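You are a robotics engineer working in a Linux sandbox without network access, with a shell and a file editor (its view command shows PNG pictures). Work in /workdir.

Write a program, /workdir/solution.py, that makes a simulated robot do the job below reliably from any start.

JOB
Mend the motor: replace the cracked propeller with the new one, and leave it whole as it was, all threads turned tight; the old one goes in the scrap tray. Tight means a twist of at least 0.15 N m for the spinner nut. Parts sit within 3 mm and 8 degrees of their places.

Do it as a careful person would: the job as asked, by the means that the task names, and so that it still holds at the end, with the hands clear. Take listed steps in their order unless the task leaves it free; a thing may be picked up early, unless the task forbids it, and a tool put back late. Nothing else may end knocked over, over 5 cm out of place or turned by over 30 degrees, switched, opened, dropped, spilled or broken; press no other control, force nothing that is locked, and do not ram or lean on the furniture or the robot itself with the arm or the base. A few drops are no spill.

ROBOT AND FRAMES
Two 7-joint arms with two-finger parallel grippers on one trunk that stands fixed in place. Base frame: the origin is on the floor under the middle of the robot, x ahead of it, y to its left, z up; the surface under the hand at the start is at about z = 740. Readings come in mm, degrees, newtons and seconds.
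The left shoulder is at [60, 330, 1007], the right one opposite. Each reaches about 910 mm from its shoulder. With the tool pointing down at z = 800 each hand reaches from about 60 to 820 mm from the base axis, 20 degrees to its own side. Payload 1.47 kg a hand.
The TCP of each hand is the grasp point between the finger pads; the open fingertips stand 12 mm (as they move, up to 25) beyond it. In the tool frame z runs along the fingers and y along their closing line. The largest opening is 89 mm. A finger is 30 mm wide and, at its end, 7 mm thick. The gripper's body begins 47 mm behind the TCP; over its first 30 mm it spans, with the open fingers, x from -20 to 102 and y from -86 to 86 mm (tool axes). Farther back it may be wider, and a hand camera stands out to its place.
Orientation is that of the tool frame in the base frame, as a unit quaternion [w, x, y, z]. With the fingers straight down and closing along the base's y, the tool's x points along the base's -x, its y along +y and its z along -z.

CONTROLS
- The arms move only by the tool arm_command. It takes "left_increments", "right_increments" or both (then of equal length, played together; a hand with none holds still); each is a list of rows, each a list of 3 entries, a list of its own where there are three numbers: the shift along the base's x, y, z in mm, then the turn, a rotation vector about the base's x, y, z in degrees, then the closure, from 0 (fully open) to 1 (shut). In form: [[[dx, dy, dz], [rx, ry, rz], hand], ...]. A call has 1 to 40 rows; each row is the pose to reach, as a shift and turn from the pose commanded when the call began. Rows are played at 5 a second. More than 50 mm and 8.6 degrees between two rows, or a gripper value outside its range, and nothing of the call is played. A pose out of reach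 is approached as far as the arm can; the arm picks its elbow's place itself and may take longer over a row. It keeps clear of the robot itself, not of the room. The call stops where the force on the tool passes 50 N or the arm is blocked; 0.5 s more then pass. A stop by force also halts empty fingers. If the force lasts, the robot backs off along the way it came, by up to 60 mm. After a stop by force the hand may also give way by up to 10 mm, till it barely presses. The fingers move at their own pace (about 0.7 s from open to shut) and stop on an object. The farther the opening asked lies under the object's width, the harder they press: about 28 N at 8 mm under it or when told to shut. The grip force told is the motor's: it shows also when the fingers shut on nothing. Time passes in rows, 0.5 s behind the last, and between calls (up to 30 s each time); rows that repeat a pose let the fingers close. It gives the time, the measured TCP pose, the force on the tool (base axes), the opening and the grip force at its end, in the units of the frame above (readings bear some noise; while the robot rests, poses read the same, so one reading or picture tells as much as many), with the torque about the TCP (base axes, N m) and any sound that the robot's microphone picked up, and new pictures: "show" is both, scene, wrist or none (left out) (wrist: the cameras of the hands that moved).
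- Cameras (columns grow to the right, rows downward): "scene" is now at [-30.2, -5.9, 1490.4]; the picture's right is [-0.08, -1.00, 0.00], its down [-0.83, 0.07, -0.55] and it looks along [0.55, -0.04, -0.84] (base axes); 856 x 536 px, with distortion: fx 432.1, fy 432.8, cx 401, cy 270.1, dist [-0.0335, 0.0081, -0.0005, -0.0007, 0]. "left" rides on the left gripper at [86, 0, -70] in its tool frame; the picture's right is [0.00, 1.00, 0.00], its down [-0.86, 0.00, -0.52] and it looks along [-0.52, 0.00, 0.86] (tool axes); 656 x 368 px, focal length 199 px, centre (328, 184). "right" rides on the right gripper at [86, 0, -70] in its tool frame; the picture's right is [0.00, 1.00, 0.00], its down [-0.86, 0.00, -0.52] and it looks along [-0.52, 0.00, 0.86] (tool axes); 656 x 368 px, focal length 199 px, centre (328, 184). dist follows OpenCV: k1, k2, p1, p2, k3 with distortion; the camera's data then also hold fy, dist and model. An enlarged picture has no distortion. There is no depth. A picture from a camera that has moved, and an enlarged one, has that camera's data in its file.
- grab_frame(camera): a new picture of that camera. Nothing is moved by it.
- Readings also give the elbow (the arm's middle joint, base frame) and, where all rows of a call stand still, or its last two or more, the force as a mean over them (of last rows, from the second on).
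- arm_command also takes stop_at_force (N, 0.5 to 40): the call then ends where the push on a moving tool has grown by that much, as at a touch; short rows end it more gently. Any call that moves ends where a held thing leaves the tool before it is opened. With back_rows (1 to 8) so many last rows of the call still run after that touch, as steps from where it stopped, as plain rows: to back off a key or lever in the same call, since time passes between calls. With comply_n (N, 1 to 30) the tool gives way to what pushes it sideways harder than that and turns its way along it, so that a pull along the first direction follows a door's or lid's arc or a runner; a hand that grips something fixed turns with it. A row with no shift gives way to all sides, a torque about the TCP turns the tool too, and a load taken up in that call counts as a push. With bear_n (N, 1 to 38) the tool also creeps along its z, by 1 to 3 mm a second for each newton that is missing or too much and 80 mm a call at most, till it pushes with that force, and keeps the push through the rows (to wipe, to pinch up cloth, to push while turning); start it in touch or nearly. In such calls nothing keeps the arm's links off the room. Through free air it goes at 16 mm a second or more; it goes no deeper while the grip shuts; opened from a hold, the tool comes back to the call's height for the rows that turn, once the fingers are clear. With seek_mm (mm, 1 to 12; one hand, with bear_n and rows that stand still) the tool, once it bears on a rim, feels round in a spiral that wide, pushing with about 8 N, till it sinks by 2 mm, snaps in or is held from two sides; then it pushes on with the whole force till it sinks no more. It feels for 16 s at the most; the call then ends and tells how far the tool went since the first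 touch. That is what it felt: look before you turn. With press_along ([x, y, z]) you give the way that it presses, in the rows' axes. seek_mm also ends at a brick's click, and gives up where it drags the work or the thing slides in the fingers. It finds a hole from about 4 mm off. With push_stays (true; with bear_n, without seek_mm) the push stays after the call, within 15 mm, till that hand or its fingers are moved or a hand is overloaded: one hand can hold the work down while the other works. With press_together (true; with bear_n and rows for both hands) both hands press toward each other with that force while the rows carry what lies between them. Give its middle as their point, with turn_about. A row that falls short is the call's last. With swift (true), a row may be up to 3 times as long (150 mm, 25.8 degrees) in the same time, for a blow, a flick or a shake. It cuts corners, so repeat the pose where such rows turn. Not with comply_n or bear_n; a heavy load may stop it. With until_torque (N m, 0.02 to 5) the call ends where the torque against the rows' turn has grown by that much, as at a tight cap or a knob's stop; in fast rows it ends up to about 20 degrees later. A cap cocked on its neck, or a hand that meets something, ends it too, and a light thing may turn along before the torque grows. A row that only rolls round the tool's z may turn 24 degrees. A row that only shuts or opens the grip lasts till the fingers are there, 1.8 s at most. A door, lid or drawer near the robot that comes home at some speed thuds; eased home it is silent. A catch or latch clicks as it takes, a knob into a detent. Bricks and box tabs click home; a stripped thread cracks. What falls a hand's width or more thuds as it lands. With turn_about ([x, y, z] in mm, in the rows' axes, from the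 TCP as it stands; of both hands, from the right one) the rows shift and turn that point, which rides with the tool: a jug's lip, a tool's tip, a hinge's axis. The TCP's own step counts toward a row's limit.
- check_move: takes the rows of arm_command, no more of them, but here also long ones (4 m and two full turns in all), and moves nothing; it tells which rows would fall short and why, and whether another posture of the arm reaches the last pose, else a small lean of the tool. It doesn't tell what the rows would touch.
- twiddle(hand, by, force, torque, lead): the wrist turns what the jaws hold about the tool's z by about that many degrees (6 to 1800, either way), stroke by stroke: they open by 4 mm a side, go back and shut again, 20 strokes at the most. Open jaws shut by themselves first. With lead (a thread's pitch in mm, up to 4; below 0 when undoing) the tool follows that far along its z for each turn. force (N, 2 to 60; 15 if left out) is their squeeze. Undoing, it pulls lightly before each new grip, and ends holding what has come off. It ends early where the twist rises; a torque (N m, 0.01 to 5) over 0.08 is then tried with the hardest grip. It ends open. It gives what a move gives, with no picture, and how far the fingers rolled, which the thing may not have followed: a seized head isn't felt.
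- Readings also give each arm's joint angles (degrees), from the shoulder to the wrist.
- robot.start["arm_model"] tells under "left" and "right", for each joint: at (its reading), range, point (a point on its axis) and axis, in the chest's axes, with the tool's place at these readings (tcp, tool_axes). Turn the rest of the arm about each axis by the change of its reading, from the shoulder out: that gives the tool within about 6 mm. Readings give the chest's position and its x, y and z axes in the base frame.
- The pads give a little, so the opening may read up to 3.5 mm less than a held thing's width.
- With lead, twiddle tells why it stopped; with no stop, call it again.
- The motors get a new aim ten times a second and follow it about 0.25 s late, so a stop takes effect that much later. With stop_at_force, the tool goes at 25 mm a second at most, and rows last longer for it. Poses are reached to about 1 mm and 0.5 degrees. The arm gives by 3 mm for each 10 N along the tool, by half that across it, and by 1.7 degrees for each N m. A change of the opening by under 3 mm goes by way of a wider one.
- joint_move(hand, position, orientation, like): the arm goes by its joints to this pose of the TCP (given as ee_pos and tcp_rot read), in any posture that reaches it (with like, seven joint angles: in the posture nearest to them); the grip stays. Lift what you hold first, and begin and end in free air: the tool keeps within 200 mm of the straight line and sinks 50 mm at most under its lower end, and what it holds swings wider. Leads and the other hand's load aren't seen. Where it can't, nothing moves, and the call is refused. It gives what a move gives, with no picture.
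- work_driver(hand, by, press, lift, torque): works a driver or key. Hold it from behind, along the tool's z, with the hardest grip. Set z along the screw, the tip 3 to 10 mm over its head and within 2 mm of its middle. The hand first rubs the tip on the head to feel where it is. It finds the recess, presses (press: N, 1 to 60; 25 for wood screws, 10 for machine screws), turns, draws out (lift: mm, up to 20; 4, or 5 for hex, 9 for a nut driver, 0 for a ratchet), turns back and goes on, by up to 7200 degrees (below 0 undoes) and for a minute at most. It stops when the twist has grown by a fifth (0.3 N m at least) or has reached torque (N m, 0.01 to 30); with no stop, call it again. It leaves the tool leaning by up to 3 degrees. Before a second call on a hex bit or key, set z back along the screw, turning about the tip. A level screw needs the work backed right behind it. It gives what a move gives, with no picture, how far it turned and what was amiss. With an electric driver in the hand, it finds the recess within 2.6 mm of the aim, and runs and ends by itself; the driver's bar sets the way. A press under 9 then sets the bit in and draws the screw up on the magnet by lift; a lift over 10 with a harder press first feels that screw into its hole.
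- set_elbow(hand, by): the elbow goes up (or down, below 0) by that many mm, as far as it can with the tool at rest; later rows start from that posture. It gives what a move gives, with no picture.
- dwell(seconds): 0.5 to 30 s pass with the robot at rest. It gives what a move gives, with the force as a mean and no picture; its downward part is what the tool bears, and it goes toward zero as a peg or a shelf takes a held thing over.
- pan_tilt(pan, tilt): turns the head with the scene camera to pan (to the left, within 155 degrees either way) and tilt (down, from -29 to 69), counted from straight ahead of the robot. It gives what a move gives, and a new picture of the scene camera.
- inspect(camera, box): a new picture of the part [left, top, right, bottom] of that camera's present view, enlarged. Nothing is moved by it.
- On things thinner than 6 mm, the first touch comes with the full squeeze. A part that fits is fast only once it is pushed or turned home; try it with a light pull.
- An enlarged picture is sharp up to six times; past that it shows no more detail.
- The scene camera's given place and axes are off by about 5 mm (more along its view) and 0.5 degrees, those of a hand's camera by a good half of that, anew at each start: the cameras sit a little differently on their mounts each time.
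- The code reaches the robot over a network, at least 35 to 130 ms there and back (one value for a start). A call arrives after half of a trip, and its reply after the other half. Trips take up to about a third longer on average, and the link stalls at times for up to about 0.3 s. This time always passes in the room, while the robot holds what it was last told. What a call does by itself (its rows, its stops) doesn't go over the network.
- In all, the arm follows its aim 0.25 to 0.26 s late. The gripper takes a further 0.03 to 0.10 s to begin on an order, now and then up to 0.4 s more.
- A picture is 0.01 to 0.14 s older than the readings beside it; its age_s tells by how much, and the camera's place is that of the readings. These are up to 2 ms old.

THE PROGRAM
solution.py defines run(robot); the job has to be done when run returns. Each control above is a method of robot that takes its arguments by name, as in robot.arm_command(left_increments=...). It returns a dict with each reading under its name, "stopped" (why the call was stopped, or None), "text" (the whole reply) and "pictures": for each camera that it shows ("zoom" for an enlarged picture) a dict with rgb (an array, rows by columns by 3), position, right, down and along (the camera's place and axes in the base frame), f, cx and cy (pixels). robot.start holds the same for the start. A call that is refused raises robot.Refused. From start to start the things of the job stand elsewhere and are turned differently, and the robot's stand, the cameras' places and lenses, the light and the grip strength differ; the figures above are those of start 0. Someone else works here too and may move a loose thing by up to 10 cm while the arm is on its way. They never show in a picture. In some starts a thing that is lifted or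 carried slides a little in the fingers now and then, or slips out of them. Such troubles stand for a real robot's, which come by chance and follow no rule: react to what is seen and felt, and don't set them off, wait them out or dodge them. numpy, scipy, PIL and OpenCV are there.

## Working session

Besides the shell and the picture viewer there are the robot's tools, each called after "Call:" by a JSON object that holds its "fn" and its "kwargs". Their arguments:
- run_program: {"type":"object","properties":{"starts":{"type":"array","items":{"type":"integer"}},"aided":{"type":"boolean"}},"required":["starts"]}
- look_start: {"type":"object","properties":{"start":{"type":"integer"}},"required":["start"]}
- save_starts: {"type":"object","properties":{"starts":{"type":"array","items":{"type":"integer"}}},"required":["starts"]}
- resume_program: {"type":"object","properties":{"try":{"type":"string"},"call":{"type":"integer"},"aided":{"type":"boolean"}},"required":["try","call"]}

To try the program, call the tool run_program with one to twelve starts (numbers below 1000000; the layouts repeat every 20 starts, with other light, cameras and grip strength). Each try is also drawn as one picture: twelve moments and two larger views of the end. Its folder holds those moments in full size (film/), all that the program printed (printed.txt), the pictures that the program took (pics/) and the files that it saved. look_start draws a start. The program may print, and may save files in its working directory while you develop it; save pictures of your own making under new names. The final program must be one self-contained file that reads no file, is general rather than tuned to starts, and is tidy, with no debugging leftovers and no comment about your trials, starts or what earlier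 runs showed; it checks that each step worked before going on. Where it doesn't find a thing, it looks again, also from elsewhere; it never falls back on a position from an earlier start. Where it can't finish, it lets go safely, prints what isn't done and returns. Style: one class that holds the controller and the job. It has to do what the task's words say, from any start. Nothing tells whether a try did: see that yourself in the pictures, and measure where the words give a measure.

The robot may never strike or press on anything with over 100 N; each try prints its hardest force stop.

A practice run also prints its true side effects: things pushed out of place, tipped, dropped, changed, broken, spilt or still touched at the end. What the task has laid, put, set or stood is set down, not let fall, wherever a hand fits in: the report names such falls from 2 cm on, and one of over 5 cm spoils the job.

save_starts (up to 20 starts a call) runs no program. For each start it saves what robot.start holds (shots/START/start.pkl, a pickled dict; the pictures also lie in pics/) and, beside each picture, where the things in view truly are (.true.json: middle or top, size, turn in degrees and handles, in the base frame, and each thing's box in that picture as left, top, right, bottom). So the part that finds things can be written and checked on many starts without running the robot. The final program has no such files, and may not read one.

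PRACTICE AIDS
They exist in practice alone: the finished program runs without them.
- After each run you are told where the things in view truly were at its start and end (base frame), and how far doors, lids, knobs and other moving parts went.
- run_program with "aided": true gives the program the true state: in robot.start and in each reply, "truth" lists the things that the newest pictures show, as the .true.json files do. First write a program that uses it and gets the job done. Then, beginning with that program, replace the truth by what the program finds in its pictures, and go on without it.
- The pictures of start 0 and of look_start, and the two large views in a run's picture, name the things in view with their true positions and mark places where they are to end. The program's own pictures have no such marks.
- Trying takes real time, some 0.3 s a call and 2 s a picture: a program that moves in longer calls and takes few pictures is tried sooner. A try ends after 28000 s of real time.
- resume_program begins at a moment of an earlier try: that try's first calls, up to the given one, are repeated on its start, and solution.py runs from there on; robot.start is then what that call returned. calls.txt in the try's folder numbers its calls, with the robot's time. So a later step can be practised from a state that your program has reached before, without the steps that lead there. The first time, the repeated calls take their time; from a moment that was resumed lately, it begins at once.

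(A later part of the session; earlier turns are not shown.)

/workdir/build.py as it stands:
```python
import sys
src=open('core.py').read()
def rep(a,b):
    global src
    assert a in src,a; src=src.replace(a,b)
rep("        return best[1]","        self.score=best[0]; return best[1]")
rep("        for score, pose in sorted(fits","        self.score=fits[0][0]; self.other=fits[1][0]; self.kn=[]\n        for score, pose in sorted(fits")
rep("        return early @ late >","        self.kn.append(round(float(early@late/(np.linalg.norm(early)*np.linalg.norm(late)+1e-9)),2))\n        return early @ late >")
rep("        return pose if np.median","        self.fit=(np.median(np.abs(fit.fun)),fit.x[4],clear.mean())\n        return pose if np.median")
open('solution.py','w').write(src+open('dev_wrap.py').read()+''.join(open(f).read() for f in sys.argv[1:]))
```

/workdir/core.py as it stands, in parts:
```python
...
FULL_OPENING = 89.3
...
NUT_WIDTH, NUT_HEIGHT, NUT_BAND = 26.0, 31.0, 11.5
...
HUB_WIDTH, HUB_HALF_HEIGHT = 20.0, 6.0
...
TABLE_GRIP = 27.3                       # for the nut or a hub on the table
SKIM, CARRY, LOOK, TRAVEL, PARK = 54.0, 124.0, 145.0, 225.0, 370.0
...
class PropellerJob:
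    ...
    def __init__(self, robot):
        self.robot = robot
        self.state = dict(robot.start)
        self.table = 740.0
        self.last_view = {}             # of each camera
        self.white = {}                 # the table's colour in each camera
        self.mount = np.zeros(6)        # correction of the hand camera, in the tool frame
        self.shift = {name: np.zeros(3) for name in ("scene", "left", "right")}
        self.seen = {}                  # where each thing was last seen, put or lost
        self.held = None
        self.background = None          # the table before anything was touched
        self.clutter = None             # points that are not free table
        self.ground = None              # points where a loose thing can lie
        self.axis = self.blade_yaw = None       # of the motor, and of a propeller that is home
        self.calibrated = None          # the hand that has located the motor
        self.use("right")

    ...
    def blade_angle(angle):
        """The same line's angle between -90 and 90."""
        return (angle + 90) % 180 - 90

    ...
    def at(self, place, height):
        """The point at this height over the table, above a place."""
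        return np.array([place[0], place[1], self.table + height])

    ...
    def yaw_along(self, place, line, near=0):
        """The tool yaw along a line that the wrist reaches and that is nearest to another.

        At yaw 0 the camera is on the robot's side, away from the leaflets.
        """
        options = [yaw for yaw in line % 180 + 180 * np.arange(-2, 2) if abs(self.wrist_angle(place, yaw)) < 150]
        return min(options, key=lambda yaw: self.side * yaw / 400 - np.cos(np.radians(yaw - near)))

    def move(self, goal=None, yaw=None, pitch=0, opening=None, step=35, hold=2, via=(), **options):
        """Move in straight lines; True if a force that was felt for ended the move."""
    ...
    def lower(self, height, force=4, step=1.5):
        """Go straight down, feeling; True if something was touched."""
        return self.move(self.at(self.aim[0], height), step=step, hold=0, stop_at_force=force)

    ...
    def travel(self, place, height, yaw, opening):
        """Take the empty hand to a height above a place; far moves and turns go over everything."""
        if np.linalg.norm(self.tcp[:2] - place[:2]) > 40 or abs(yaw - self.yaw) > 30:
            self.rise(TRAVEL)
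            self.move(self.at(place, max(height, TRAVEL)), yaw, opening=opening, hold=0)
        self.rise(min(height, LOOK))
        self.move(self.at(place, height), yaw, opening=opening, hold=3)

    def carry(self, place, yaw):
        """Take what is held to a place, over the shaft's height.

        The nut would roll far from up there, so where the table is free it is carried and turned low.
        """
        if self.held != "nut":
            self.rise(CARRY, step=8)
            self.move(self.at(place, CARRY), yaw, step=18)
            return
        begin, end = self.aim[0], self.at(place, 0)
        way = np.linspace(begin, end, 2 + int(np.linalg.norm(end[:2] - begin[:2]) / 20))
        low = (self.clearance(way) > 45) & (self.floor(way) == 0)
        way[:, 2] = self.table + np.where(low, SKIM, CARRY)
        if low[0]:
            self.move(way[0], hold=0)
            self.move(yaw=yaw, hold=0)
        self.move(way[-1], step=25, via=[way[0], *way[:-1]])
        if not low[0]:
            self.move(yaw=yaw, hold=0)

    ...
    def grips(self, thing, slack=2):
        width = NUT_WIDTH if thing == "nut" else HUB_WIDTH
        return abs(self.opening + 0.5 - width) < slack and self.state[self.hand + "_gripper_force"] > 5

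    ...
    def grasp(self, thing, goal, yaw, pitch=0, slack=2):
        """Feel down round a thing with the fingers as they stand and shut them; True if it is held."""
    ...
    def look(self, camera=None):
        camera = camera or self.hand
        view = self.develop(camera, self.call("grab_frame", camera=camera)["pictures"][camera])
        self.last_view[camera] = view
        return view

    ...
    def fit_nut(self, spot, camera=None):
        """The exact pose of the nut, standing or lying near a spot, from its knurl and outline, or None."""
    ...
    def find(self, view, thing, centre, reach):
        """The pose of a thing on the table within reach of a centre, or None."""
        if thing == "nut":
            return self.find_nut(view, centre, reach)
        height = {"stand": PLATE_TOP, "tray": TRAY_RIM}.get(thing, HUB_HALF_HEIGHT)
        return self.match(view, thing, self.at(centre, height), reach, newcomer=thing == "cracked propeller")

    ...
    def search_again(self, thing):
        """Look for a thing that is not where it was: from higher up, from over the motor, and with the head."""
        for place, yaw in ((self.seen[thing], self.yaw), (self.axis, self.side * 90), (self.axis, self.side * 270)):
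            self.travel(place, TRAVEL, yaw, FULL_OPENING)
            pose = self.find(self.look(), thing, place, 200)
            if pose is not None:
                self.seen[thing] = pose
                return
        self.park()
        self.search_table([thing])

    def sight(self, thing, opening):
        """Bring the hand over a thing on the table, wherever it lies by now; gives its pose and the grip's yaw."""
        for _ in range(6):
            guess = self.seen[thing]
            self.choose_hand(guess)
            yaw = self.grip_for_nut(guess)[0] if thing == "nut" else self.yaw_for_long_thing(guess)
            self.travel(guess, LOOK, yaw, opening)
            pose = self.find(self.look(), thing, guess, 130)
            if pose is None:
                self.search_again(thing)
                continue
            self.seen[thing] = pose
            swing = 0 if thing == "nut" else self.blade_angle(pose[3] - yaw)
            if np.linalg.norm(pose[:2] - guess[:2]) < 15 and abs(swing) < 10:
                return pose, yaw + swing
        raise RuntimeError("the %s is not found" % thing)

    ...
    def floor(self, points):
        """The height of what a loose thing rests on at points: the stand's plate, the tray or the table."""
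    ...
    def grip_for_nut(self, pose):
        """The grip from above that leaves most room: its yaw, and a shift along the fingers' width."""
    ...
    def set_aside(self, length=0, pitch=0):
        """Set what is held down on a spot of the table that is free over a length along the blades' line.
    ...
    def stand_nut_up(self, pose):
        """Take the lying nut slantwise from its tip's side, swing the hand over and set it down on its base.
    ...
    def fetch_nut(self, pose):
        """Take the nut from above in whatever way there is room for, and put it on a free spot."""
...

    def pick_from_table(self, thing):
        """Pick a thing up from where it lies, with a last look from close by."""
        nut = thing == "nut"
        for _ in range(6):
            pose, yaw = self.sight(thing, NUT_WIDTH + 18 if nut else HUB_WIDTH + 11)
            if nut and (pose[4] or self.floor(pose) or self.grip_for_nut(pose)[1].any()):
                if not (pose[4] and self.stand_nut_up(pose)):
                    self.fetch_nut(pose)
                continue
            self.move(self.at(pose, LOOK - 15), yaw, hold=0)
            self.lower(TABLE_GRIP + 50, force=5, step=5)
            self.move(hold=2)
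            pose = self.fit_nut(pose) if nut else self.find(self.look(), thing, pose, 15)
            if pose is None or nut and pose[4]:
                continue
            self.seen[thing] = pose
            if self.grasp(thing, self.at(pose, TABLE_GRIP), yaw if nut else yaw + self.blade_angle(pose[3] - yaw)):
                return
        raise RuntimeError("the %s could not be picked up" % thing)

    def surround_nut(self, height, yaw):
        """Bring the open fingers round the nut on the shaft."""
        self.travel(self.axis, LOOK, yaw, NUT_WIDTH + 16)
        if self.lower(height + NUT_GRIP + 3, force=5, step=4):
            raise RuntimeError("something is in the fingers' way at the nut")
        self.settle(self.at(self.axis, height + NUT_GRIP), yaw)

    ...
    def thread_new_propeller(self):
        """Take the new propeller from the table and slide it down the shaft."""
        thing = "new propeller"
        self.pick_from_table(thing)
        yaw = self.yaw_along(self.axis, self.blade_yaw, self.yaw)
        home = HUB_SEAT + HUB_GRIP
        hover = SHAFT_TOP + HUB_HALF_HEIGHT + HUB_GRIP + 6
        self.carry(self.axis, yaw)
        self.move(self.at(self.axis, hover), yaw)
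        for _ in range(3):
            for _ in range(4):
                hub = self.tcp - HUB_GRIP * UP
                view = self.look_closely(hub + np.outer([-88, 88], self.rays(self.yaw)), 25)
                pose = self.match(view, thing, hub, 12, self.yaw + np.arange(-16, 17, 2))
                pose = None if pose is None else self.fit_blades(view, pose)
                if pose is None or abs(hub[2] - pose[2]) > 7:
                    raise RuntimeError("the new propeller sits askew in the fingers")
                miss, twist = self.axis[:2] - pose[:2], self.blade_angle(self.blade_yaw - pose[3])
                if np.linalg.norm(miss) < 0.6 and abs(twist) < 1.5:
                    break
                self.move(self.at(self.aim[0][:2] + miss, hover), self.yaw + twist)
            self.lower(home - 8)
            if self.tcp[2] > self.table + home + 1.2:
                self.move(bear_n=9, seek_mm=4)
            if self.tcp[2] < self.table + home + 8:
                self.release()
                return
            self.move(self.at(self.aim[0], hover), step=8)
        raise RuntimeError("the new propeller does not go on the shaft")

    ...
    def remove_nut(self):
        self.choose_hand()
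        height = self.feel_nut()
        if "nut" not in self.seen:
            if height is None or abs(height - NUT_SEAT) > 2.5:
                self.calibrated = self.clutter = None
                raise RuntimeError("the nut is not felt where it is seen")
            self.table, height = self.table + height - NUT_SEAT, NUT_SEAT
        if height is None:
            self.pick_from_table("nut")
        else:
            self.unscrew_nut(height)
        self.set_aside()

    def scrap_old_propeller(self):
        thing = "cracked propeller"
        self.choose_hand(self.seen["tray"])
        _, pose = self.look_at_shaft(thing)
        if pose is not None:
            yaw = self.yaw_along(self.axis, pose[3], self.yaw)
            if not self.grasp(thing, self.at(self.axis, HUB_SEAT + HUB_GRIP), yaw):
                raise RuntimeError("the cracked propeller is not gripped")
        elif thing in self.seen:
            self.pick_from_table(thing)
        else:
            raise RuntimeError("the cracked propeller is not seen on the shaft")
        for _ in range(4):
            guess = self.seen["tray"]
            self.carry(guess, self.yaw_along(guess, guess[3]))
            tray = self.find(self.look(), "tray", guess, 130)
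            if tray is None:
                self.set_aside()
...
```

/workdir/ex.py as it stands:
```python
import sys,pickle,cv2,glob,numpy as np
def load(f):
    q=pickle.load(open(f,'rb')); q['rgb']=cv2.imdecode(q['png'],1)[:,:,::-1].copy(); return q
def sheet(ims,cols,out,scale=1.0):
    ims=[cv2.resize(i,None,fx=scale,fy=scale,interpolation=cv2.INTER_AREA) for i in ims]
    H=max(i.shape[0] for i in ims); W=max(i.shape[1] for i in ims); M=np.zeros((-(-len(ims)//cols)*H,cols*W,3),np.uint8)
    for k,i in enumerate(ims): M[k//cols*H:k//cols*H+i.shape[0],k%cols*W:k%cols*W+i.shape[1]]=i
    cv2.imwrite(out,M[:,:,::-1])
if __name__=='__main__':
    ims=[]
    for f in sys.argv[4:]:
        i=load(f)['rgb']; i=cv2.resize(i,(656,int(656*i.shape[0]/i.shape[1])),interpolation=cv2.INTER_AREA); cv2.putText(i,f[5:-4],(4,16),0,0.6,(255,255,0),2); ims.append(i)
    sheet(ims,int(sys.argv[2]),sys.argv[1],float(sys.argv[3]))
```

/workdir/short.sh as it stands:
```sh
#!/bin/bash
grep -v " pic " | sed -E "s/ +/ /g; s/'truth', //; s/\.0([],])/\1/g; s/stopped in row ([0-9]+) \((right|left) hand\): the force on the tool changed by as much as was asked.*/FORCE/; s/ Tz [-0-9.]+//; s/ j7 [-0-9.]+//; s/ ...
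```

View /workdir/tmp/a.png

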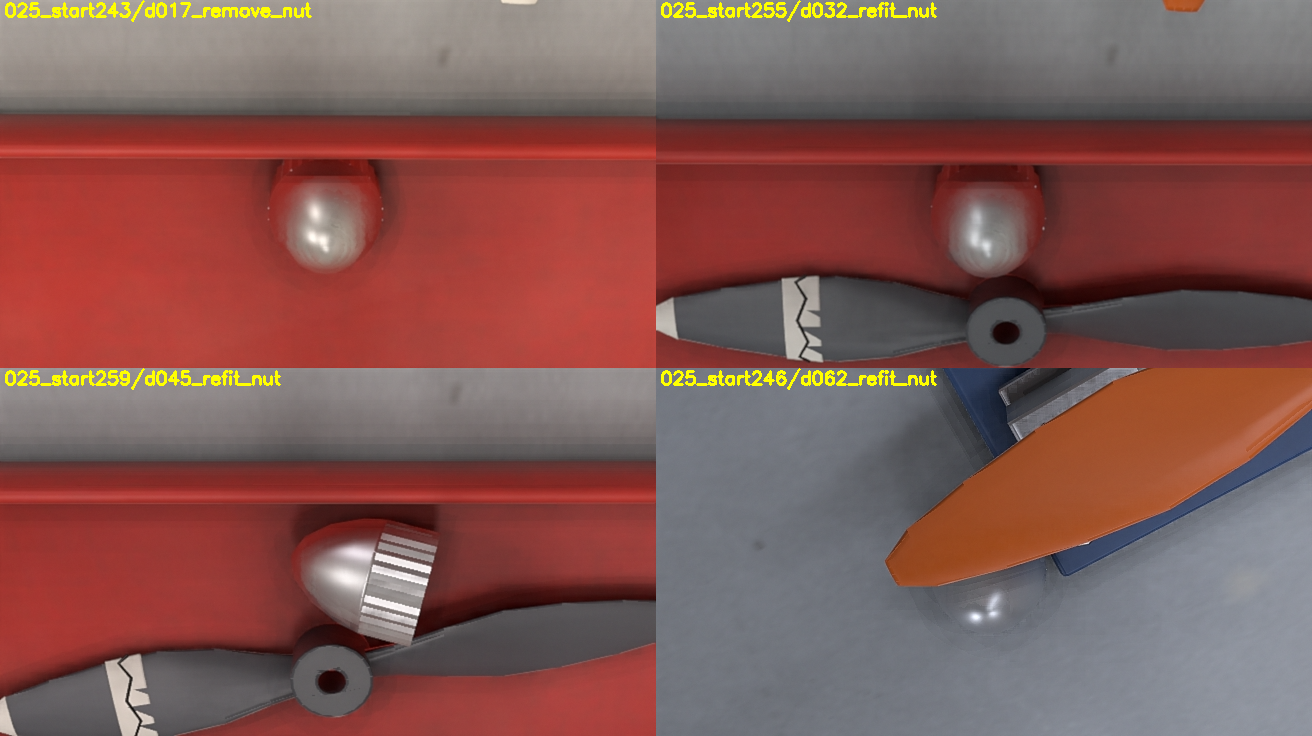

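```bash
cd /workdir && python3 - <<'EOF'
s=open('core.py').read()
def rep(a,b):
    global s
    assert s.count(a)==1,(s.count(a),a); s=s.replace(a,b)
rep('''        if low[0]:
            self.move(way[0], hold=0)
            self.move(yaw=yaw, hold=0)
        self.move(way[-1], step=25, via=[way[0], *way[:-1]])
''','''        self.move(way[0], step=35 if low[0] else 8, hold=0)
        if low[0]:
            self.move(yaw=yaw, hold=0)
        self.move(way[-1], step=25, via=way[:-1])
''')
rep('''        self.held = None
        self.background = None ''','''        self.held = None
        self.searches = 0               # each one looks from other sides
        self.background = None ''')
rep('''        """Look for a thing that is not where it was: from higher up, from over the motor, and with the head."""
        for place, yaw in ((self.seen[thing], self.yaw), (self.axis, self.side * 90), (self.axis, self.side * 270)):
            self.travel(place, TRAVEL, yaw, FULL_OPENING)
''','''        """Look for a thing that is not where it was: from higher up, from over the motor, and with the head."""
        self.searches += 1
        for place, turn in ((self.seen[thing], 0), (self.axis, 60), (self.axis, 240), (self.seen[thing], 180)):
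            heading = self.side * (turn + 35 * self.searches)
            self.travel(place, TRAVEL, self.yaw_along(place, heading, heading), FULL_OPENING)
''')
rep('''                self.search_again(thing)
                continue
''','''                self.search_again(thing)
                if thing == "nut" and np.linalg.norm(self.seen[thing][:2] - guess[:2]) < 4:
                    self.fetch_nut(self.seen[thing])            # it is hidden from the side of the grip
                continue
''')
old=s[s.index('    def pick_from_table(self, thing):'):s.index('    def surround_nut(self')]
new='''    def approach(self, thing, pose, yaw, height):
        """Feel down to a height over a thing; gives its pose as seen from there, unless it has moved."""
        self.move(np.append(pose[:2], min(self.aim[0][2], self.table + LOOK - 15)), yaw, hold=0)
        self.lower(height, force=5, step=5)
        self.move(hold=2)
        now = self.fit_nut(pose) if thing == "nut" else self.find(self.look(), thing, pose, 130)
        if now is None:
            return None
        self.seen[thing] = now
        changed = now[4] if thing == "nut" else abs(self.blade_angle(now[3] - pose[3])) > 10
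        return None if changed or np.linalg.norm(now[:2] - pose[:2]) > 10 else now

    def pick_nut(self):
        """Pick the nut up, standing on a free spot; from anywhere else it is first put on one."""
        for _ in range(6):
            pose, yaw = self.sight("nut", NUT_WIDTH + 18)
            if pose[4] or self.floor(pose) or self.grip_for_nut(pose)[1].any():
                if not (pose[4] and self.stand_nut_up(pose)):
                    self.fetch_nut(pose)
                continue
            pose = self.approach("nut", pose, yaw, TABLE_GRIP + 50)
            if pose is not None and self.grasp("nut", self.at(pose, TABLE_GRIP), yaw):
                return
        raise RuntimeError("the nut could not be picked up")

    def pick_propeller(self, thing):
        """Pick a propeller up by its hub; one that does not lie flat is first laid on a free spot."""
        for turn in range(6):
            pose, yaw = self.sight(thing, HUB_WIDTH + 11 + 3 * turn)
            for height in (TABLE_GRIP + 50, TABLE_GRIP + 15):
                pose = None if pose is None else self.approach(thing, pose, yaw, height)
            if pose is None:
                continue
            if self.grasp(thing, self.at(pose, TABLE_GRIP), yaw + self.blade_angle(pose[3] - yaw), slack=5):
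                if self.grips(thing):
                    return
                self.set_aside()
        raise RuntimeError("the %s could not be picked up" % thing)

'''
rep(old,new)
rep('''        thing = "new propeller"
        self.pick_from_table(thing)''','''        thing = "new propeller"
        self.pick_propeller(thing)''')
rep('''        elif thing in self.seen:
            self.pick_from_table(thing)''','''        elif thing in self.seen:
            self.pick_propeller(thing)''')
s=s.replace('self.pick_from_table("nut")','self.pick_nut()')
assert 'pick_from_table' not in s
open('core.py','w').write(s)
EOF
sed -i "s/^PLAN=.*/PLAN={'new propeller':2,'cracked propeller':2}; PROB=0.85; LOW=800/" drops.py && python3 build.py drops.py && python3 -c "import ast;ast.parse(open('solution.py').read())"
```

```text
(no output)
```

Call:
{"fn": "run_program", "kwargs": {"starts": [260,261,262,263,264,265,266,267,268,269,270,271], "aided": true}}

```text
start 260: the program ran to its end; ended at 904 s after 342 calls; force stops 0; side effects: none; picture: runs/026_start260/film.png
truly, at the start (base frame, mm): new propeller middle [425.0, 166.0, 746.0], turned 122.0 degrees; spinner nut middle [465.0, -20.0, 822.0], turned -90.0 degrees; cracked propeller middle [465.0, -20.0, 800.0], turned -90.0 degrees; scrap top [435.0, -195.0, 744.0], turned -90.0 degrees; scrap tray middle [435.0, -195.0, 752.0], turned -90.0 degrees; plywood rib middle [480.0, -359.0, 763.0], turned -90.0 degrees; plywood rib middle [480.0, -385.0, 763.0], turned -90.0 degrees; end rib middle [480.0, -411.0, 763.0], turned -90.0 degrees; plywood rib middle [480.0, -437.0, 763.0], turned -90.0 degrees; plywood rib middle [480.0, -463.0, 763.0], turned -90.0 degrees; leaflet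 middle [771.0, -78.0, 873.0], turned -102.0 degrees; plywood rib middle [480.0, -489.0, 763.0], turned -90.0 degrees; servo wheel middle [435.0, 350.0, 745.0], turned -90.0 degrees; end rib middle [480.0, -515.0, 763.0], turned -90.0 degrees; gear cover middle [520.0, 335.0, 751.0], turned -90.0 degrees; plywood rib middle [480.0, -541.0, 763.0], turned -90.0 degrees
truly, at the end (base frame, mm): new propeller middle [465.0, -20.0, 800.0], turned 90.0 degrees; spinner nut middle [465.0, -20.0, 822.0], turned 111.0 degrees; cracked propeller middle [435.0, -194.0, 750.0], turned 174.0 degrees; scrap top [433.0, -194.0, 744.0], turned -90.0 degrees; plywood rib middle [480.0, -541.0, 763.0], turned -90.0 degrees; end rib middle [480.0, -515.0, 763.0], turned -90.0 degrees; plywood rib middle [480.0, -489.0, 763.0], turned -90.0 degrees; plywood rib middle [480.0, -463.0, 763.0], turned -90.0 degrees; plywood rib middle [480.0, -437.0, 763.0], turned -90.0 degrees; end rib middle [480.0, -411.0, 763.0], turned -90.0 degrees; plywood rib middle [480.0, -385.0, 763.0], turned -90.0 degrees; plywood rib middle [480.0, -359.0, 763.0], turned -90.0 degrees; servo wheel middle [435.0, 350.0, 745.0], turned -90.0 degrees
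Setback: the nut slipped out of the fingers
Setback: the cracked propeller slipped out of the fingers
Setback: the cracked propeller slipped out of the fingers
Setback: the new propeller slipped out of the fingers
Setback: the new propeller slipped out of the fingers
Setback: the nut slipped out of the fingers
The motor is mended.

start 261: the program ran to its end; ended at 698 s after 228 calls; force stops 0; side effects: none; picture: runs/026_start261/film.png
truly, at the start (base frame, mm): new propeller middle [476.0, 55.0, 746.0], turned 24.0 degrees; spinner nut middle [465.0, -70.0, 822.0], turned -90.0 degrees; cracked propeller middle [465.0, -70.0, 800.0], turned -90.0 degrees; scrap top [435.0, -245.0, 744.0], turned -90.0 degrees; scrap tray middle [435.0, -245.0, 752.0], turned -90.0 degrees; servo wheel middle [435.0, 300.0, 745.0], turned -90.0 degrees; gear cover middle [520.0, 285.0, 751.0], turned -90.0 degrees; plywood rib middle [480.0, -409.0, 763.0], turned -90.0 degrees; plywood rib middle [480.0, -435.0, 763.0], turned -90.0 degrees
truly, at the end (base frame, mm): new propeller middle [465.0, -70.0, 800.0], turned 90.0 degrees; spinner nut middle [465.0, -70.0, 822.0], turned -72.0 degrees; cracked propeller middle [438.0, -246.0, 750.0], turned 178.0 degrees; scrap top [435.0, -245.0, 744.0], turned -90.0 degrees; plywood rib middle [480.0, -591.0, 763.0], turned -90.0 degrees; end rib middle [480.0, -565.0, 763.0], turned -90.0 degrees; plywood rib middle [480.0, -539.0, 763.0], turned -90.0 degrees; plywood rib middle [480.0, -513.0, 763.0], turned -90.0 degrees; plywood rib middle [480.0, -487.0, 763.0], turned -90.0 degrees; end rib middle [480.0, -461.0, 763.0], turned -90.0 degrees; plywood rib middle [480.0, -435.0, 763.0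], turned -90.0 degrees; plywood rib middle [480.0, -409.0, 763.0], turned -90.0 degrees
Setback: the nut slipped out of the fingers
Setback: the new propeller slipped out of the fingers
Setback: the new propeller slipped out of the fingers
The motor is mended.

start 262: the program ran to its end; ended at 1062 s after 584 calls; force stops 0; side effects: th old was dropped, not set down; picture: runs/026_start262/film.png
truly, at the start (base frame, mm): new propeller middle [495.0, 245.0, 746.0], turned 21.0 degrees; spinner nut middle [465.0, 80.0, 822.0], turned -90.0 degrees; cracked propeller middle [465.0, 80.0, 800.0], turned -90.0 degrees; scrap top [435.0, -95.0, 744.0], turned -90.0 degrees; scrap tray middle [435.0, -95.0, 752.0], turned -90.0 degrees; plywood rib middle [480.0, -259.0, 763.0], turned -90.0 degrees; plywood rib middle [480.0, -285.0, 763.0], turned -90.0 degrees; end rib middle [480.0, -311.0, 763.0], turned -90.0 degrees; servo wheel middle [435.0, 450.0, 745.0], turned -90.0 degrees; plywood rib middle [480.0, -337.0, 763.0], turned -90.0 degrees; gear cover middle [520.0, 435.0, 751.0], turned -90.0 degrees; plywood rib middle [480.0, -363.0, 763.0], turned -90.0 degrees; leaflet middle [764.0, 20.0, 873.0], turned -104.0 degrees; plywood rib middle [480.0, -389.0, 763.0], turned -90.0 degrees; end rib middle [480.0, -415.0, 763.0], turned -90.0 degrees; plywood rib middle [480.0, -441.0, 763.0], turned -90.0 degrees
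truly, at the end (base frame, mm): new propeller middle [495.0, 245.0, 746.0], turned 21.0 degrees; spinner nut middle [365.0, 80.0, 755.0], turned 109.0 degrees; cracked propeller middle [453.0, 6.0, 747.0], turned -147.0 degrees; scrap top [435.0, -95.0, 744.0], turned -90.0 degrees; plywood rib middle [480.0, -441.0, 763.0], turned -90.0 degrees; servo wheel middle [435.0, 450.0, 745.0], turned -90.0 degrees; end rib middle [480.0, -415.0, 763.0], turned -90.0 degrees; plywood rib middle [480.0, -389.0, 763.0], turned -90.0 degrees; gear cover middle [520.0, 435.0, 751.0], turned -90.0 degrees; plywood rib middle [480.0, -363.0, 763.0], turned -90.0 degrees; plywood rib middle [480.0, -337.0, 763.0], turned -90.0 degrees
Setback: the cracked propeller slipped out of the fingers
Setback: the cracked propeller could not be picked up
Setback: the cracked propeller could not be picked up
Setback: the cracked propeller could not be picked up
Setback: the cracked propeller could not be picked up
Setback: the cracked propeller could not be picked up
Setback: the cracked propeller could not be picked up
Setback: the cracked propeller could not be picked up
Not done: scrapping the cracked propeller; fitting the new propeller; screwing the nut on tight

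start 263: the program ran to its end; ended at 566 s after 218 calls; force stops 0; side effects: none; picture: runs/026_start263/film.png
truly, at the start (base frame, mm): new propeller middle [636.0, 132.0, 746.0], turned -94.0 degrees; spinner nut middle [515.0, -20.0, 822.0], turned -90.0 degrees; cracked propeller middle [515.0, -20.0, 800.0], turned -90.0 degrees; scrap top [485.0, -195.0, 744.0], turned -90.0 degrees; scrap tray middle [485.0, -195.0, 752.0], turned -90.0 degrees; plywood rib middle [530.0, -359.0, 763.0], turned -90.0 degrees; plywood rib middle [530.0, -385.0, 763.0], turned -90.0 degrees; servo wheel middle [485.0, 350.0, 745.0], turned -90.0 degrees; end rib middle [530.0, -411.0, 763.0], turned -90.0 degrees
truly, at the end (base frame, mm): new propeller middle [695.0, 12.0, 746.0], turned -88.0 degrees; spinner nut middle [415.0, -21.0, 755.0], turned 110.0 degrees; cracked propeller middle [485.0, -195.0, 750.0], turned -178.0 degrees; scrap top [485.0, -195.0, 744.0], turned -90.0 degrees; plywood rib middle [530.0, -541.0, 763.0], turned -90.0 degrees; end rib middle [530.0, -515.0, 763.0], turned -90.0 degrees; plywood rib middle [530.0, -489.0, 763.0], turned -90.0 degrees; plywood rib middle [530.0, -463.0, 763.0], turned -90.0 degrees; plywood rib middle [530.0, -437.0, 763.0], turned -90.0 degrees; end rib middle [530.0, -411.0, 763.0], turned -90.0 degrees; plywood rib middle [530.0, -385.0, 763.0], turned -90.0 degrees
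Setback: the new propeller slipped out of the fingers
Setback: the new propeller slipped out of the fingers
Setback: the arm stopped short: out of reach
Setback: the arm stopped short: out of reach
Setback: the arm stopped short: out of reach
Setback: the arm stopped short: out of reach
Setback: the arm stopped short: out of reach
Setback: the arm stopped short: out of reach
Not done: fitting the new propeller; screwing the nut on tight

start 264: the program ran to its end; ended at 843 s after 423 calls; force stops 0; side effects: th old was dropped, not set down; picture: runs/026_start264/film.png
truly, at the start (base frame, mm): new propeller middle [538.0, 166.0, 746.0], turned 159.0 degrees; spinner nut middle [515.0, -70.0, 822.0], turned -90.0 degrees; cracked propeller middle [515.0, -70.0, 800.0], turned -90.0 degrees; scrap top [485.0, -245.0, 744.0], turned -90.0 degrees; scrap tray middle [485.0, -245.0, 752.0], turned -90.0 degrees; plywood rib middle [530.0, -409.0, 763.0], turned -90.0 degrees; servo wheel middle [485.0, 300.0, 745.0], turned -90.0 degrees; plywood rib middle [530.0, -435.0, 763.0], turned -90.0 degrees; gear cover middle [570.0, 285.0, 751.0], turned -90.0 degrees; end rib middle [530.0, -461.0, 763.0], turned -90.0 degrees; plywood rib middle [530.0, -487.0, 763.0], turned -90.0 degrees; plywood rib middle [530.0, -513.0, 763.0], turned -90.0 degrees
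truly, at the end (base frame, mm): new propeller middle [538.0, 166.0, 746.0], turned 159.0 degrees; spinner nut middle [416.0, -69.0, 755.0], turned -161.0 degrees; cracked propeller middle [490.0, -131.0, 750.0], turned -138.0 degrees; scrap top [485.0, -245.0, 744.0], turned -90.0 degrees; plywood rib middle [530.0, -591.0, 763.0], turned -90.0 degrees; end rib middle [530.0, -565.0, 763.0], turned -90.0 degrees; plywood rib middle [530.0, -539.0, 763.0], turned -90.0 degrees; plywood rib middle [530.0, -513.0, 763.0], turned -90.0 degrees; plywood rib middle [530.0, -487.0, 763.0], turned -90.0 degrees; end rib middle [530.0, -461.0, 763.0], turned -90.0 degrees; plywood rib middle [530.0, -435.0, 763.0], turned -90.0 degrees; plywood rib middle [530.0, -409.0, 763.0], turned -90.0 degrees
Setback: the cracked propeller slipped out of the fingers
Setback: the cracked propeller could not be picked up
Setback: the cracked propeller could not be picked up
Setback: the cracked propeller could not be picked up
Setback: the cracked propeller could not be picked up
Setback: the cracked propeller could not be picked up
Setback: the cracked propeller could not be picked up
Setback: the cracked propeller could not be picked up
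Not done: scrapping the cracked propeller; fitting the new propeller; screwing the nut on tight

start 265: the program ran to its end; ended at 942 s after 395 calls; force stops 0; side effects: none; picture: runs/026_start265/film.png
truly, at the start (base frame, mm): new propeller middle [368.0, 100.0, 746.0], turned 1.0 degrees; spinner nut middle [465.0, -20.0, 822.0], turned -90.0 degrees; cracked propeller middle [465.0, -20.0, 800.0], turned -90.0 degrees; scrap top [435.0, -195.0, 744.0], turned -90.0 degrees; scrap tray middle [435.0, -195.0, 752.0], turned -90.0 degrees; plywood rib middle [480.0, -359.0, 763.0], turned -90.0 degrees; servo wheel middle [435.0, 350.0, 745.0], turned -90.0 degrees; plywood rib middle [480.0, -385.0, 763.0], turned -90.0 degrees; gear cover middle [520.0, 335.0, 751.0], turned -90.0 degrees; end rib middle [480.0, -411.0, 763.0], turned -90.0 degrees
truly, at the end (base frame, mm): new propeller middle [464.0, -20.0, 800.0], turned -87.0 degrees; spinner nut middle [465.0, -20.0, 822.0], turned -109.0 degrees; cracked propeller middle [434.0, -207.0, 750.0], turned -177.0 degrees; scrap top [437.0, -206.0, 744.0], turned -89.0 degrees; plywood rib middle [480.0, -541.0, 763.0], turned -90.0 degrees; end rib middle [480.0, -515.0, 763.0], turned -90.0 degrees; plywood rib middle [480.0, -489.0, 763.0], turned -90.0 degrees; plywood rib middle [480.0, -463.0, 763.0], turned -90.0 degrees; plywood rib middle [480.0, -437.0, 763.0], turned -90.0 degrees; end rib middle [480.0, -411.0, 763.0], turned -90.0 degrees; plywood rib middle [480.0, -385.0, 763.0], turned -90.0 degrees; plywood rib middle [480.0, -359.0, 763.0], turned -90.0 degrees; servo wheel middle [435.0, 350.0, 745.0], turned -90.0 degrees
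Setback: the cracked propeller slipped out of the fingers
Setback: the cracked propeller could not be picked up
Setback: the cracked propeller could not be picked up
Setback: the cracked propeller slipped out of the fingers
The motor is mended.

start 266: the program ran to its end; ended at 862 s after 422 calls; force stops 0; side effects: th old was dropped, not set down; picture: runs/026_start266/film.png
truly, at the start (base frame, mm): new propeller middle [565.0, 208.0, 746.0], turned 146.0 degrees; spinner nut middle [515.0, 30.0, 822.0], turned -90.0 degrees; cracked propeller middle [515.0, 30.0, 800.0], turned -90.0 degrees; scrap top [485.0, -145.0, 744.0], turned -90.0 degrees; scrap tray middle [485.0, -145.0, 752.0], turned -90.0 degrees; plywood rib middle [530.0, -309.0, 763.0], turned -90.0 degrees; plywood rib middle [530.0, -335.0, 763.0], turned -90.0 degrees; servo wheel middle [485.0, 400.0, 745.0], turned -90.0 degrees; end rib middle [530.0, -361.0, 763.0], turned -90.0 degrees; gear cover middle [570.0, 385.0, 751.0], turned -90.0 degrees; plywood rib middle [530.0, -387.0, 763.0], turned -90.0 degrees; plywood rib middle [530.0, -413.0, 763.0], turned -90.0 degrees; plywood rib middle [530.0, -439.0, 763.0], turned -90.0 degrees; end rib middle [530.0, -465.0, 763.0], turned -90.0 degrees; plywood rib middle [530.0, -491.0, 763.0], turned -90.0 degrees
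truly, at the end (base frame, mm): new propeller middle [565.0, 208.0, 746.0], turned 146.0 degrees; spinner nut middle [414.0, 31.0, 755.0], turned 111.0 degrees; cracked propeller middle [510.0, -58.0, 755.0], turned -148.0 degrees; scrap top [485.0, -145.0, 744.0], turned -90.0 degrees; plywood rib middle [530.0, -491.0, 763.0], turned -90.0 degrees; end rib middle [530.0, -465.0, 763.0], turned -90.0 degrees; plywood rib middle [530.0, -439.0, 763.0], turned -90.0 degrees; plywood rib middle [530.0, -413.0, 763.0], turned -90.0 degrees; servo wheel middle [485.0, 400.0, 745.0], turned -90.0 degrees; plywood rib middle [530.0, -387.0, 763.0], turned -90.0 degrees
Setback: the cracked propeller slipped out of the fingers
Setback: the cracked propeller could not be picked up
Setback: the cracked propeller could not be picked up
Setback: the cracked propeller could not be picked up
Setback: the cracked propeller could not be picked up
Setback: the cracked propeller could not be picked up
Setback: the cracked propeller could not be picked up
Setback: the cracked propeller could not be picked up
Not done: scrapping the cracked propeller; fitting the new propeller; screwing the nut on tight

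start 267: the program ran to its end; ended at 1042 s after 560 calls; force stops 0; side effects: th old was dropped, not set down; picture: runs/026_start267/film.png
truly, at the start (base frame, mm): new propeller middle [483.0, -37.0, 746.0], turned -86.0 degrees; spinner nut middle [415.0, -20.0, 822.0], turned -90.0 degrees; cracked propeller middle [415.0, -20.0, 800.0], turned -90.0 degrees; scrap top [385.0, -195.0, 744.0], turned -90.0 degrees; plywood rib middle [430.0, -359.0, 763.0], turned -90.0 degrees; plywood rib middle [430.0, -385.0, 763.0], turned -90.0 degrees; end rib middle [430.0, -411.0, 763.0], turned -90.0 degrees; plywood rib middle [430.0, -437.0, 763.0], turned -90.0 degrees; plywood rib middle [430.0, -463.0, 763.0], turned -90.0 degrees; scrap tray middle [385.0, -195.0, 752.0], turned -90.0 degrees; leaflet middle [623.0, -69.0, 873.0], turned -91.0 degrees; plywood rib middle [430.0, -489.0, 763.0], turned -90.0 degrees; end rib middle [430.0, -515.0, 763.0], turned -90.0 degrees; plywood rib middle [430.0, -541.0, 763.0], turned -90.0 degrees; gear cover middle [470.0, 335.0, 751.0], turned -90.0 degrees; servo wheel middle [385.0, 350.0, 745.0], turned -90.0 degrees
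truly, at the end (base frame, mm): new propeller middle [483.0, -37.0, 746.0], turned -86.0 degrees; spinner nut middle [315.0, -20.0, 755.0], turned -161.0 degrees; cracked propeller middle [388.0, -96.0, 746.0], turned -166.0 degrees; scrap top [385.0, -195.0, 744.0], turned -90.0 degrees; plywood rib middle [430.0, -541.0, 763.0], turned -90.0 degrees; end rib middle [430.0, -515.0, 763.0], turned -90.0 degrees; plywood rib middle [430.0, -489.0, 763.0], turned -90.0 degrees; plywood rib middle [430.0, -463.0, 763.0], turned -90.0 degrees; plywood rib middle [430.0, -437.0, 763.0], turned -90.0 degrees; end rib middle [430.0, -411.0, 763.0], turned -90.0 degrees; plywood rib middle [430.0, -385.0, 763.0], turned -90.0 degrees; plywood rib middle [430.0, -359.0, 763.0], turned -90.0 degrees; servo wheel middle [385.0, 350.0, 745.0], turned -90.0 degrees; leaflet middle [664.0, 470.0, 873.0], turned -90.0 degrees
Setback: the cracked propeller slipped out of the fingers
Setback: the cracked propeller could not be picked up
Setback: the cracked propeller could not be picked up
Setback: the cracked propeller could not be picked up
Setback: the cracked propeller could not be picked up
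Setback: the cracked propeller could not be picked up
Setback: the cracked propeller could not be picked up
Setback: the cracked propeller could not be picked up
Not done: scrapping the cracked propeller; fitting the new propeller; screwing the nut on tight

start 268: the program ran to its end; ended at 580 s after 161 calls; force stops 0; side effects: none; picture: runs/026_start268/film.png
truly, at the start (base frame, mm): new propeller middle [561.0, 35.0, 746.0], turned 53.0 degrees; spinner nut middle [465.0, 30.0, 822.0], turned -90.0 degrees; cracked propeller middle [465.0, 30.0, 800.0], turned -90.0 degrees; scrap top [435.0, -145.0, 744.0], turned -90.0 degrees; gear cover middle [520.0, 385.0, 751.0], turned -90.0 degrees; servo wheel middle [435.0, 400.0, 745.0], turned -90.0 degrees; scrap tray middle [435.0, -145.0, 752.0], turned -90.0 degrees; plywood rib middle [480.0, -309.0, 763.0], turned -90.0 degrees; plywood rib middle [480.0, -335.0, 763.0], turned -90.0 degrees; end rib middle [480.0, -361.0, 763.0], turned -90.0 degrees; leaflet middle [714.0, 520.0, 873.0], turned -90.0 degrees; leaflet middle [740.0, -14.0, 873.0], turned -91.0 degrees; plywood rib middle [480.0, -387.0, 763.0], turned -90.0 degrees; plywood rib middle [480.0, -413.0, 763.0], turned -90.0 degrees; plywood rib middle [480.0, -439.0, 763.0], turned -90.0 degrees
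truly, at the end (base frame, mm): new propeller middle [465.0, 30.0, 800.0], turned 90.0 degrees; spinner nut middle [465.0, 30.0, 822.0], turned -89.0 degrees; cracked propeller middle [437.0, -143.0, 750.0], turned 178.0 degrees; scrap top [435.0, -145.0, 744.0], turned -90.0 degrees; plywood rib middle [480.0, -491.0, 763.0], turned -90.0 degrees; end rib middle [480.0, -465.0, 763.0], turned -90.0 degrees; plywood rib middle [480.0, -439.0, 763.0], turned -90.0 degrees; plywood rib middle [480.0, -413.0, 763.0], turned -90.0 degrees; servo wheel middle [435.0, 400.0, 745.0], turned -90.0 degrees; plywood rib middle [480.0, -387.0, 763.0], turned -90.0 degrees; end rib middle [480.0, -361.0, 763.0], turned -90.0 degrees; plywood rib middle [480.0, -335.0, 763.0], turned -90.0 degrees; gear cover middle [520.0, 385.0, 751.0], turned -90.0 degrees
The motor is mended.

start 269: the program ran to its end; ended at 621 s after 184 calls; force stops 0; side effects: none; picture: runs/026_start269/film.png
truly, at the start (base frame, mm): new propeller middle [418.0, -149.0, 746.0], turned 139.0 degrees; spinner nut middle [515.0, -120.0, 822.0], turned -90.0 degrees; cracked propeller middle [515.0, -120.0, 800.0], turned -90.0 degrees; scrap top [485.0, -295.0, 744.0], turned -90.0 degrees; plywood rib middle [530.0, -459.0, 763.0], turned -90.0 degrees; servo wheel middle [485.0, 250.0, 745.0], turned -90.0 degrees; plywood rib middle [530.0, -485.0, 763.0], turned -90.0 degrees; gear cover middle [570.0, 235.0, 751.0], turned -90.0 degrees; end rib middle [530.0, -511.0, 763.0], turned -90.0 degrees; plywood rib middle [530.0, -537.0, 763.0], turned -90.0 degrees; plywood rib middle [530.0, -563.0, 763.0], turned -90.0 degrees; plywood rib middle [530.0, -589.0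, 763.0], turned -90.0 degrees; scrap tray middle [485.0, -295.0, 752.0], turned -90.0 degrees; end rib middle [530.0, -615.0, 763.0], turned -90.0 degrees; plywood rib middle [530.0, -641.0, 763.0], turned -90.0 degrees
truly, at the end (base frame, mm): new propeller middle [515.0, -120.0, 800.0], turned 90.0 degrees; spinner nut middle [515.0, -120.0, 822.0], turned -109.0 degrees; cracked propeller middle [485.0, -295.0, 750.0], turned 178.0 degrees; scrap top [485.0, -295.0, 744.0], turned -90.0 degrees; plywood rib middle [530.0, -589.0, 763.0], turned -90.0 degrees; plywood rib middle [530.0, -563.0, 763.0], turned -90.0 degrees; end rib middle [530.0, -615.0, 763.0], turned -90.0 degrees; plywood rib middle [530.0, -537.0, 763.0], turned -90.0 degrees; plywood rib middle [530.0, -641.0, 763.0], turned -90.0 degrees; end rib middle [530.0, -511.0, 763.0], turned -90.0 degrees; plywood rib middle [530.0, -485.0, 763.0], turned -90.0 degrees; plywood rib middle [530.0, -459.0, 763.0], turned -90.0 degrees
Setback: the new propeller slipped out of the fingers
The motor is mended.

start 270: the program ran to its end; ended at 901 s after 484 calls; force stops 0; side effects: none; picture: runs/026_start270/film.png
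truly, at the start (base frame, mm): new propeller middle [323.0, 150.0, 746.0], turned -149.0 degrees; spinner nut middle [415.0, -20.0, 822.0], turned -90.0 degrees; cracked propeller middle [415.0, -20.0, 800.0], turned -90.0 degrees; scrap top [385.0, -195.0, 744.0], turned -90.0 degrees; scrap tray middle [385.0, -195.0, 752.0], turned -90.0 degrees; servo wheel middle [385.0, 350.0, 745.0], turned -90.0 degrees; gear cover middle [470.0, 335.0, 751.0], turned -90.0 degrees; plywood rib middle [430.0, -359.0, 763.0], turned -90.0 degrees; plywood rib middle [430.0, -385.0, 763.0], turned -90.0 degrees; end rib middle [430.0, -411.0, 763.0], turned -90.0 degrees; plywood rib middle [430.0, -437.0, 763.0], turned -90.0 degrees; plywood rib middle [430.0, -463.0, 763.0], turned -90.0 degrees
truly, at the end (base frame, mm): new propeller middle [323.0, 150.0, 746.0], turned -149.0 degrees; spinner nut middle [316.0, -19.0, 755.0], turned -160.0 degrees; cracked propeller middle [389.0, -182.0, 767.0], turned 130.0 degrees; scrap top [381.0, -201.0, 744.0], turned -92.0 degrees; plywood rib middle [430.0, -541.0, 763.0], turned -90.0 degrees; end rib middle [430.0, -515.0, 763.0], turned -90.0 degrees; plywood rib middle [430.0, -489.0, 763.0], turned -90.0 degrees; plywood rib middle [430.0, -463.0, 763.0], turned -90.0 degrees; plywood rib middle [430.0, -437.0, 763.0], turned -90.0 degrees; end rib middle [430.0, -411.0, 763.0], turned -90.0 degrees; plywood rib middle [430.0, -385.0, 763.0], turned -90.0 degrees; plywood rib middle [430.0, -359.0, 763.0], turned -90.0 degrees; servo wheel middle [385.0, 350.0, 745.0], turned -90.0 degrees; leaflet middle [664.0, 470.0, 873.0], turned -90.0 degrees
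Setback: the cracked propeller slipped out of the fingers
Setback: the cracked propeller slipped out of the fingers
Setback: the cracked propeller could not be picked up
Setback: the cracked propeller could not be picked up
Setback: the cracked propeller could not be picked up
Setback: the cracked propeller could not be picked up
Setback: the cracked propeller could not be picked up
Setback: the cracked propeller could not be picked up
Not done: scrapping the cracked propeller; fitting the new propeller; screwing the nut on tight

start 271: the program ran to its end; ended at 738 s after 244 calls; force stops 0; side effects: none; picture: runs/026_start271/film.png
truly, at the start (base frame, mm): new propeller middle [519.0, 318.0, 746.0], turned 13.0 degrees; spinner nut middle [515.0, 80.0, 822.0], turned -90.0 degrees; cracked propeller middle [515.0, 80.0, 800.0], turned -90.0 degrees; scrap top [485.0, -95.0, 744.0], turned -90.0 degrees; scrap tray middle [485.0, -95.0, 752.0], turned -90.0 degrees; plywood rib middle [530.0, -259.0, 763.0], turned -90.0 degrees; servo wheel middle [485.0, 450.0, 745.0], turned -90.0 degrees; plywood rib middle [530.0, -285.0, 763.0], turned -90.0 degrees; gear cover middle [570.0, 435.0, 751.0], turned -90.0 degrees; end rib middle [530.0, -311.0, 763.0], turned -90.0 degrees; plywood rib middle [530.0, -337.0, 763.0], turned -90.0 degrees
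truly, at the end (base frame, mm): new propeller middle [514.0, 80.0, 800.0], turned -90.0 degrees; spinner nut middle [515.0, 80.0, 822.0], turned -139.0 degrees; cracked propeller middle [484.0, -91.0, 750.0], turned 180.0 degrees; scrap top [486.0, -99.0, 744.0], turned -90.0 degrees; servo wheel middle [485.0, 450.0, 745.0], turned -90.0 degrees; plywood rib middle [530.0, -441.0, 763.0], turned -90.0 degrees; end rib middle [530.0, -415.0, 763.0], turned -90.0 degrees; plywood rib middle [530.0, -389.0, 763.0], turned -90.0 degrees; plywood rib middle [530.0, -363.0, 763.0], turned -90.0 degrees
Setback: the cracked propeller slipped out of the fingers
Setback: the new propeller slipped out of the fingers
Setback: the new propeller slipped out of the fingers
The motor is mended.
```

```bash
cd /workdir && for s in 262 264 266 267 270; do echo == $s; grep -E "DROP|SEE match cracked|PRINT" runs/026_start$s/log.txt | sed -n '1,11p' | ./short.sh 130; done
```

```text
== 262
 SEE match cracked propeller [465.01 81.43 799.8 92. ] 0.68 ([465, 80, 800], -90, 0) ERR [ 0. 1.4 -0.2] 2.0
DROP cracked propeller [453.5 7.3 864.2] axis [465. 80.]
PRINT Setback: the cracked propeller slipped out of the fingers
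 SEE match cracked propeller None 0.45 ([453, 6, 747], -147, 4) 
 SEE match cracked propeller [458. 5.8 745.8 36. ] 0.54 ([453, 6, 747], -147, 4) ERR [ 5. -0.2 -1.2] 3.0
 SEE match cracked propeller [456.5 4.3 745.8 32. ] 0.55 ([453, 6, 747], -147, 4) ERR [ 3.5 -1.7 -1.2] -1.0
 SEE match cracked propeller [461. 8.8 745.8 36. ] 0.49 ([453, 6, 747], -147, 4) ERR [ 8. 2.8 -1.2] 3.0
 SEE match cracked propeller None 0.45 ([453, 6, 747], -147, 4) 
 SEE match cracked propeller [453.5 2.8 745.8 32. ] 0.57 ([453, 6, 747], -147, 4) ERR [ 0.5 -3.2 -1.2] -1.0
 SEE match cracked propeller [461. 8.8 745.8 36. ] 0.50 ([453, 6, 747], -147, 4) ERR [ 8. 2.8 -1.2] 3.0
 SEE match cracked propeller None 0.45 ([453, 6, 747], -147, 4) 
== 264
 SEE match cracked propeller [514.89 -70.06 799.7 88. ] 0.68 ([515, -70, 800], -90, 0) ERR [-0.1 -0.1 -0.3] -2.0
DROP cracked propeller [ 502.3 -139.5 864.2] axis [515. -70.]
PRINT Setback: the cracked propeller slipped out of the fingers
 SEE match cracked propeller None 0.45 ([490, -131, 750], -138, 172) 
 SEE match cracked propeller [ 491.8 -132. 745.7 44. ] 0.47 ([490, -131, 750], -138, 172) ERR [ 1.8 -1. -4.3] 2.0
 SEE match cracked propeller None 0.45 ([490, -131, 750], -138, 172) 
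 SEE match cracked propeller [ 487.3 -135. 745.7 44. ] 0.48 ([490, -131, 750], -138, 172) ERR [-2.7 -4. -4.3] 2.0
 SEE match cracked propeller None 0.45 ([490, -131, 750], -138, 172) 
 SEE match cracked propeller [ 487.3 -135. 745.7 44. ] 0.48 ([490, -131, 750], -138, 172) ERR [-2.7 -4. -4.3] 2.0
 SEE match cracked propeller None 0.45 ([490, -131, 750], -138, 172) 
 SEE match cracked propeller [ 487.3 -135. 745.7 44. ] 0.48 ([490, -131, 750], -138, 172) ERR [-2.7 -4. -4.3] 2.0
== 266
 SEE match cracked propeller [516.38 33.42 799.8 92. ] 0.69 ([515, 30, 800], -90, 0) ERR [ 1.4 3.4 -0.2] 2.0
DROP cracked propeller [501.3 -57.9 864.1] axis [515. 30.]
PRINT Setback: the cracked propeller slipped out of the fingers
 SEE match cracked propeller None 0.45 ([510, -58, 755], -148, 10) 
 SEE match cracked propeller [508.8 -56.4 745.8 32. ] 0.47 ([510, -58, 755], -148, 10) ERR [-1.2 1.6 -9.2] 0.0
 SEE match cracked propeller [505.8 -59.4 745.8 32. ] 0.47 ([510, -58, 755], -148, 10) ERR [-4.2 -1.4 -9.2] 0.0
 SEE match cracked propeller None 0.45 ([510, -58, 755], -148, 10) 
 SEE match cracked propeller [505.8 -59.4 745.8 32. ] 0.47 ([510, -58, 755], -148, 10) ERR [-4.2 -1.4 -9.2] 0.0
 SEE match cracked propeller None 0.45 ([510, -58, 755], -148, 10) 
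 SEE match cracked propeller [505.8 -59.4 745.8 32. ] 0.47 ([510, -58, 755], -148, 10) ERR [-4.2 -1.4 -9.2] 0.0
 SEE match cracked propeller None 0.45 ([510, -58, 755], -148, 10) 
== 267
 SEE match cracked propeller [414.81 -21.42 799.8 92. ] 0.68 ([415, -20, 800], -90, 0) ERR [-0.2 -1.4 -0.2] 2.0
DROP cracked propeller [ 400.4 -120.2 863.6] axis [415. -20.]
PRINT Setback: the cracked propeller slipped out of the fingers
 SEE match cracked propeller None 0.45 ([388, -96, 746], -166, 0) 
 SEE match cracked propeller [392.9 -96.2 745.8 16. ] 0.60 ([388, -96, 746], -166, 0) ERR [ 4.9 -0.2 -0.2] 2.0
 SEE match cracked propeller [394.4 -96.2 745.8 16. ] 0.53 ([388, -96, 746], -166, 0) ERR [ 6.4 -0.2 -0.2] 2.0
 SEE match cracked propeller None 0.45 ([388, -96, 746], -166, 0) 
 SEE match cracked propeller [394.4 -96.2 745.8 16. ] 0.53 ([388, -96, 746], -166, 0) ERR [ 6.4 -0.2 -0.2] 2.0
 SEE match cracked propeller [389.9 -97.7 745.8 16. ] 0.46 ([388, -96, 746], -166, 0) ERR [ 1.9 -1.7 -0.2] 2.0
 SEE match cracked propeller None 0.45 ([388, -96, 746], -166, 0) 
 SEE match cracked propeller [389.9 -97.7 745.8 16. ] 0.50 ([388, -96, 746], -166, 0) ERR [ 1.9 -1.7 -0.2] 2.0
== 270
 SEE match cracked propeller [415.22 -19.83 799.9 92. ] 0.69 ([415, -20, 800], -90, 0) ERR [ 0.2 0.2 -0.1] 2.0
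DROP cracked propeller [ 394.5 -163.8 864.7] axis [415. -20.]
PRINT Setback: the cracked propeller slipped out of the fingers
 SEE match cracked propeller None 0.45 ([398, -179, 750], 170, 180) 
 SEE match cracked propeller [ 396. -178.8 745.9 172. ] 0.75 ([398, -179, 750], 170, 180) ERR [-2. 0.2 -4.1] 2.0
 SEE match cracked propeller [ 402. -180.3 745.9 172. ] 0.78 ([398, -179, 750], 170, 180) ERR [ 4. -1.3 -4.1] 2.0
 SEE match cracked propeller [ 403.5 -180.3 745.9 172. ] 0.79 ([398, -179, 750], 170, 180) ERR [ 5.5 -1.3 -4.1] 2.0
 SEE match cracked propeller [ 405. -180.3 745.9 172. ] 0.60 ([398, -179, 750], 170, 180) ERR [ 7. -1.3 -4.1] 2.0
DROP cracked propeller [ 400.4 -183.8 857.9] axis [415. -20.]
PRINT Setback: the cracked propeller slipped out of the fingers
 SEE match cracked propeller None 0.45 ([392, -180, 767], 125, 164) 
```

```bash
cd /workdir && fs=""; for s in 262 264 265 266 267 270; do n=$(awk '/^DROP cracked/{d=1} d&&/ pic /{c++; if(c==2){print $2; exit}}' runs/026_start$s/log.txt); [ $s = 270 ] && n=$(awk '/^DROP cracked/{d++} d==2&&/ pic /{c++; if(c==2){print $2; exit}}' runs/026_start$s/log.txt); fs="$fs $(ls runs/026_start$s/d$(printf %03d $n)_*)"; done; python3 ex.py tmp/a.png 2 1.0 $fs
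```

```text
(no output)
```

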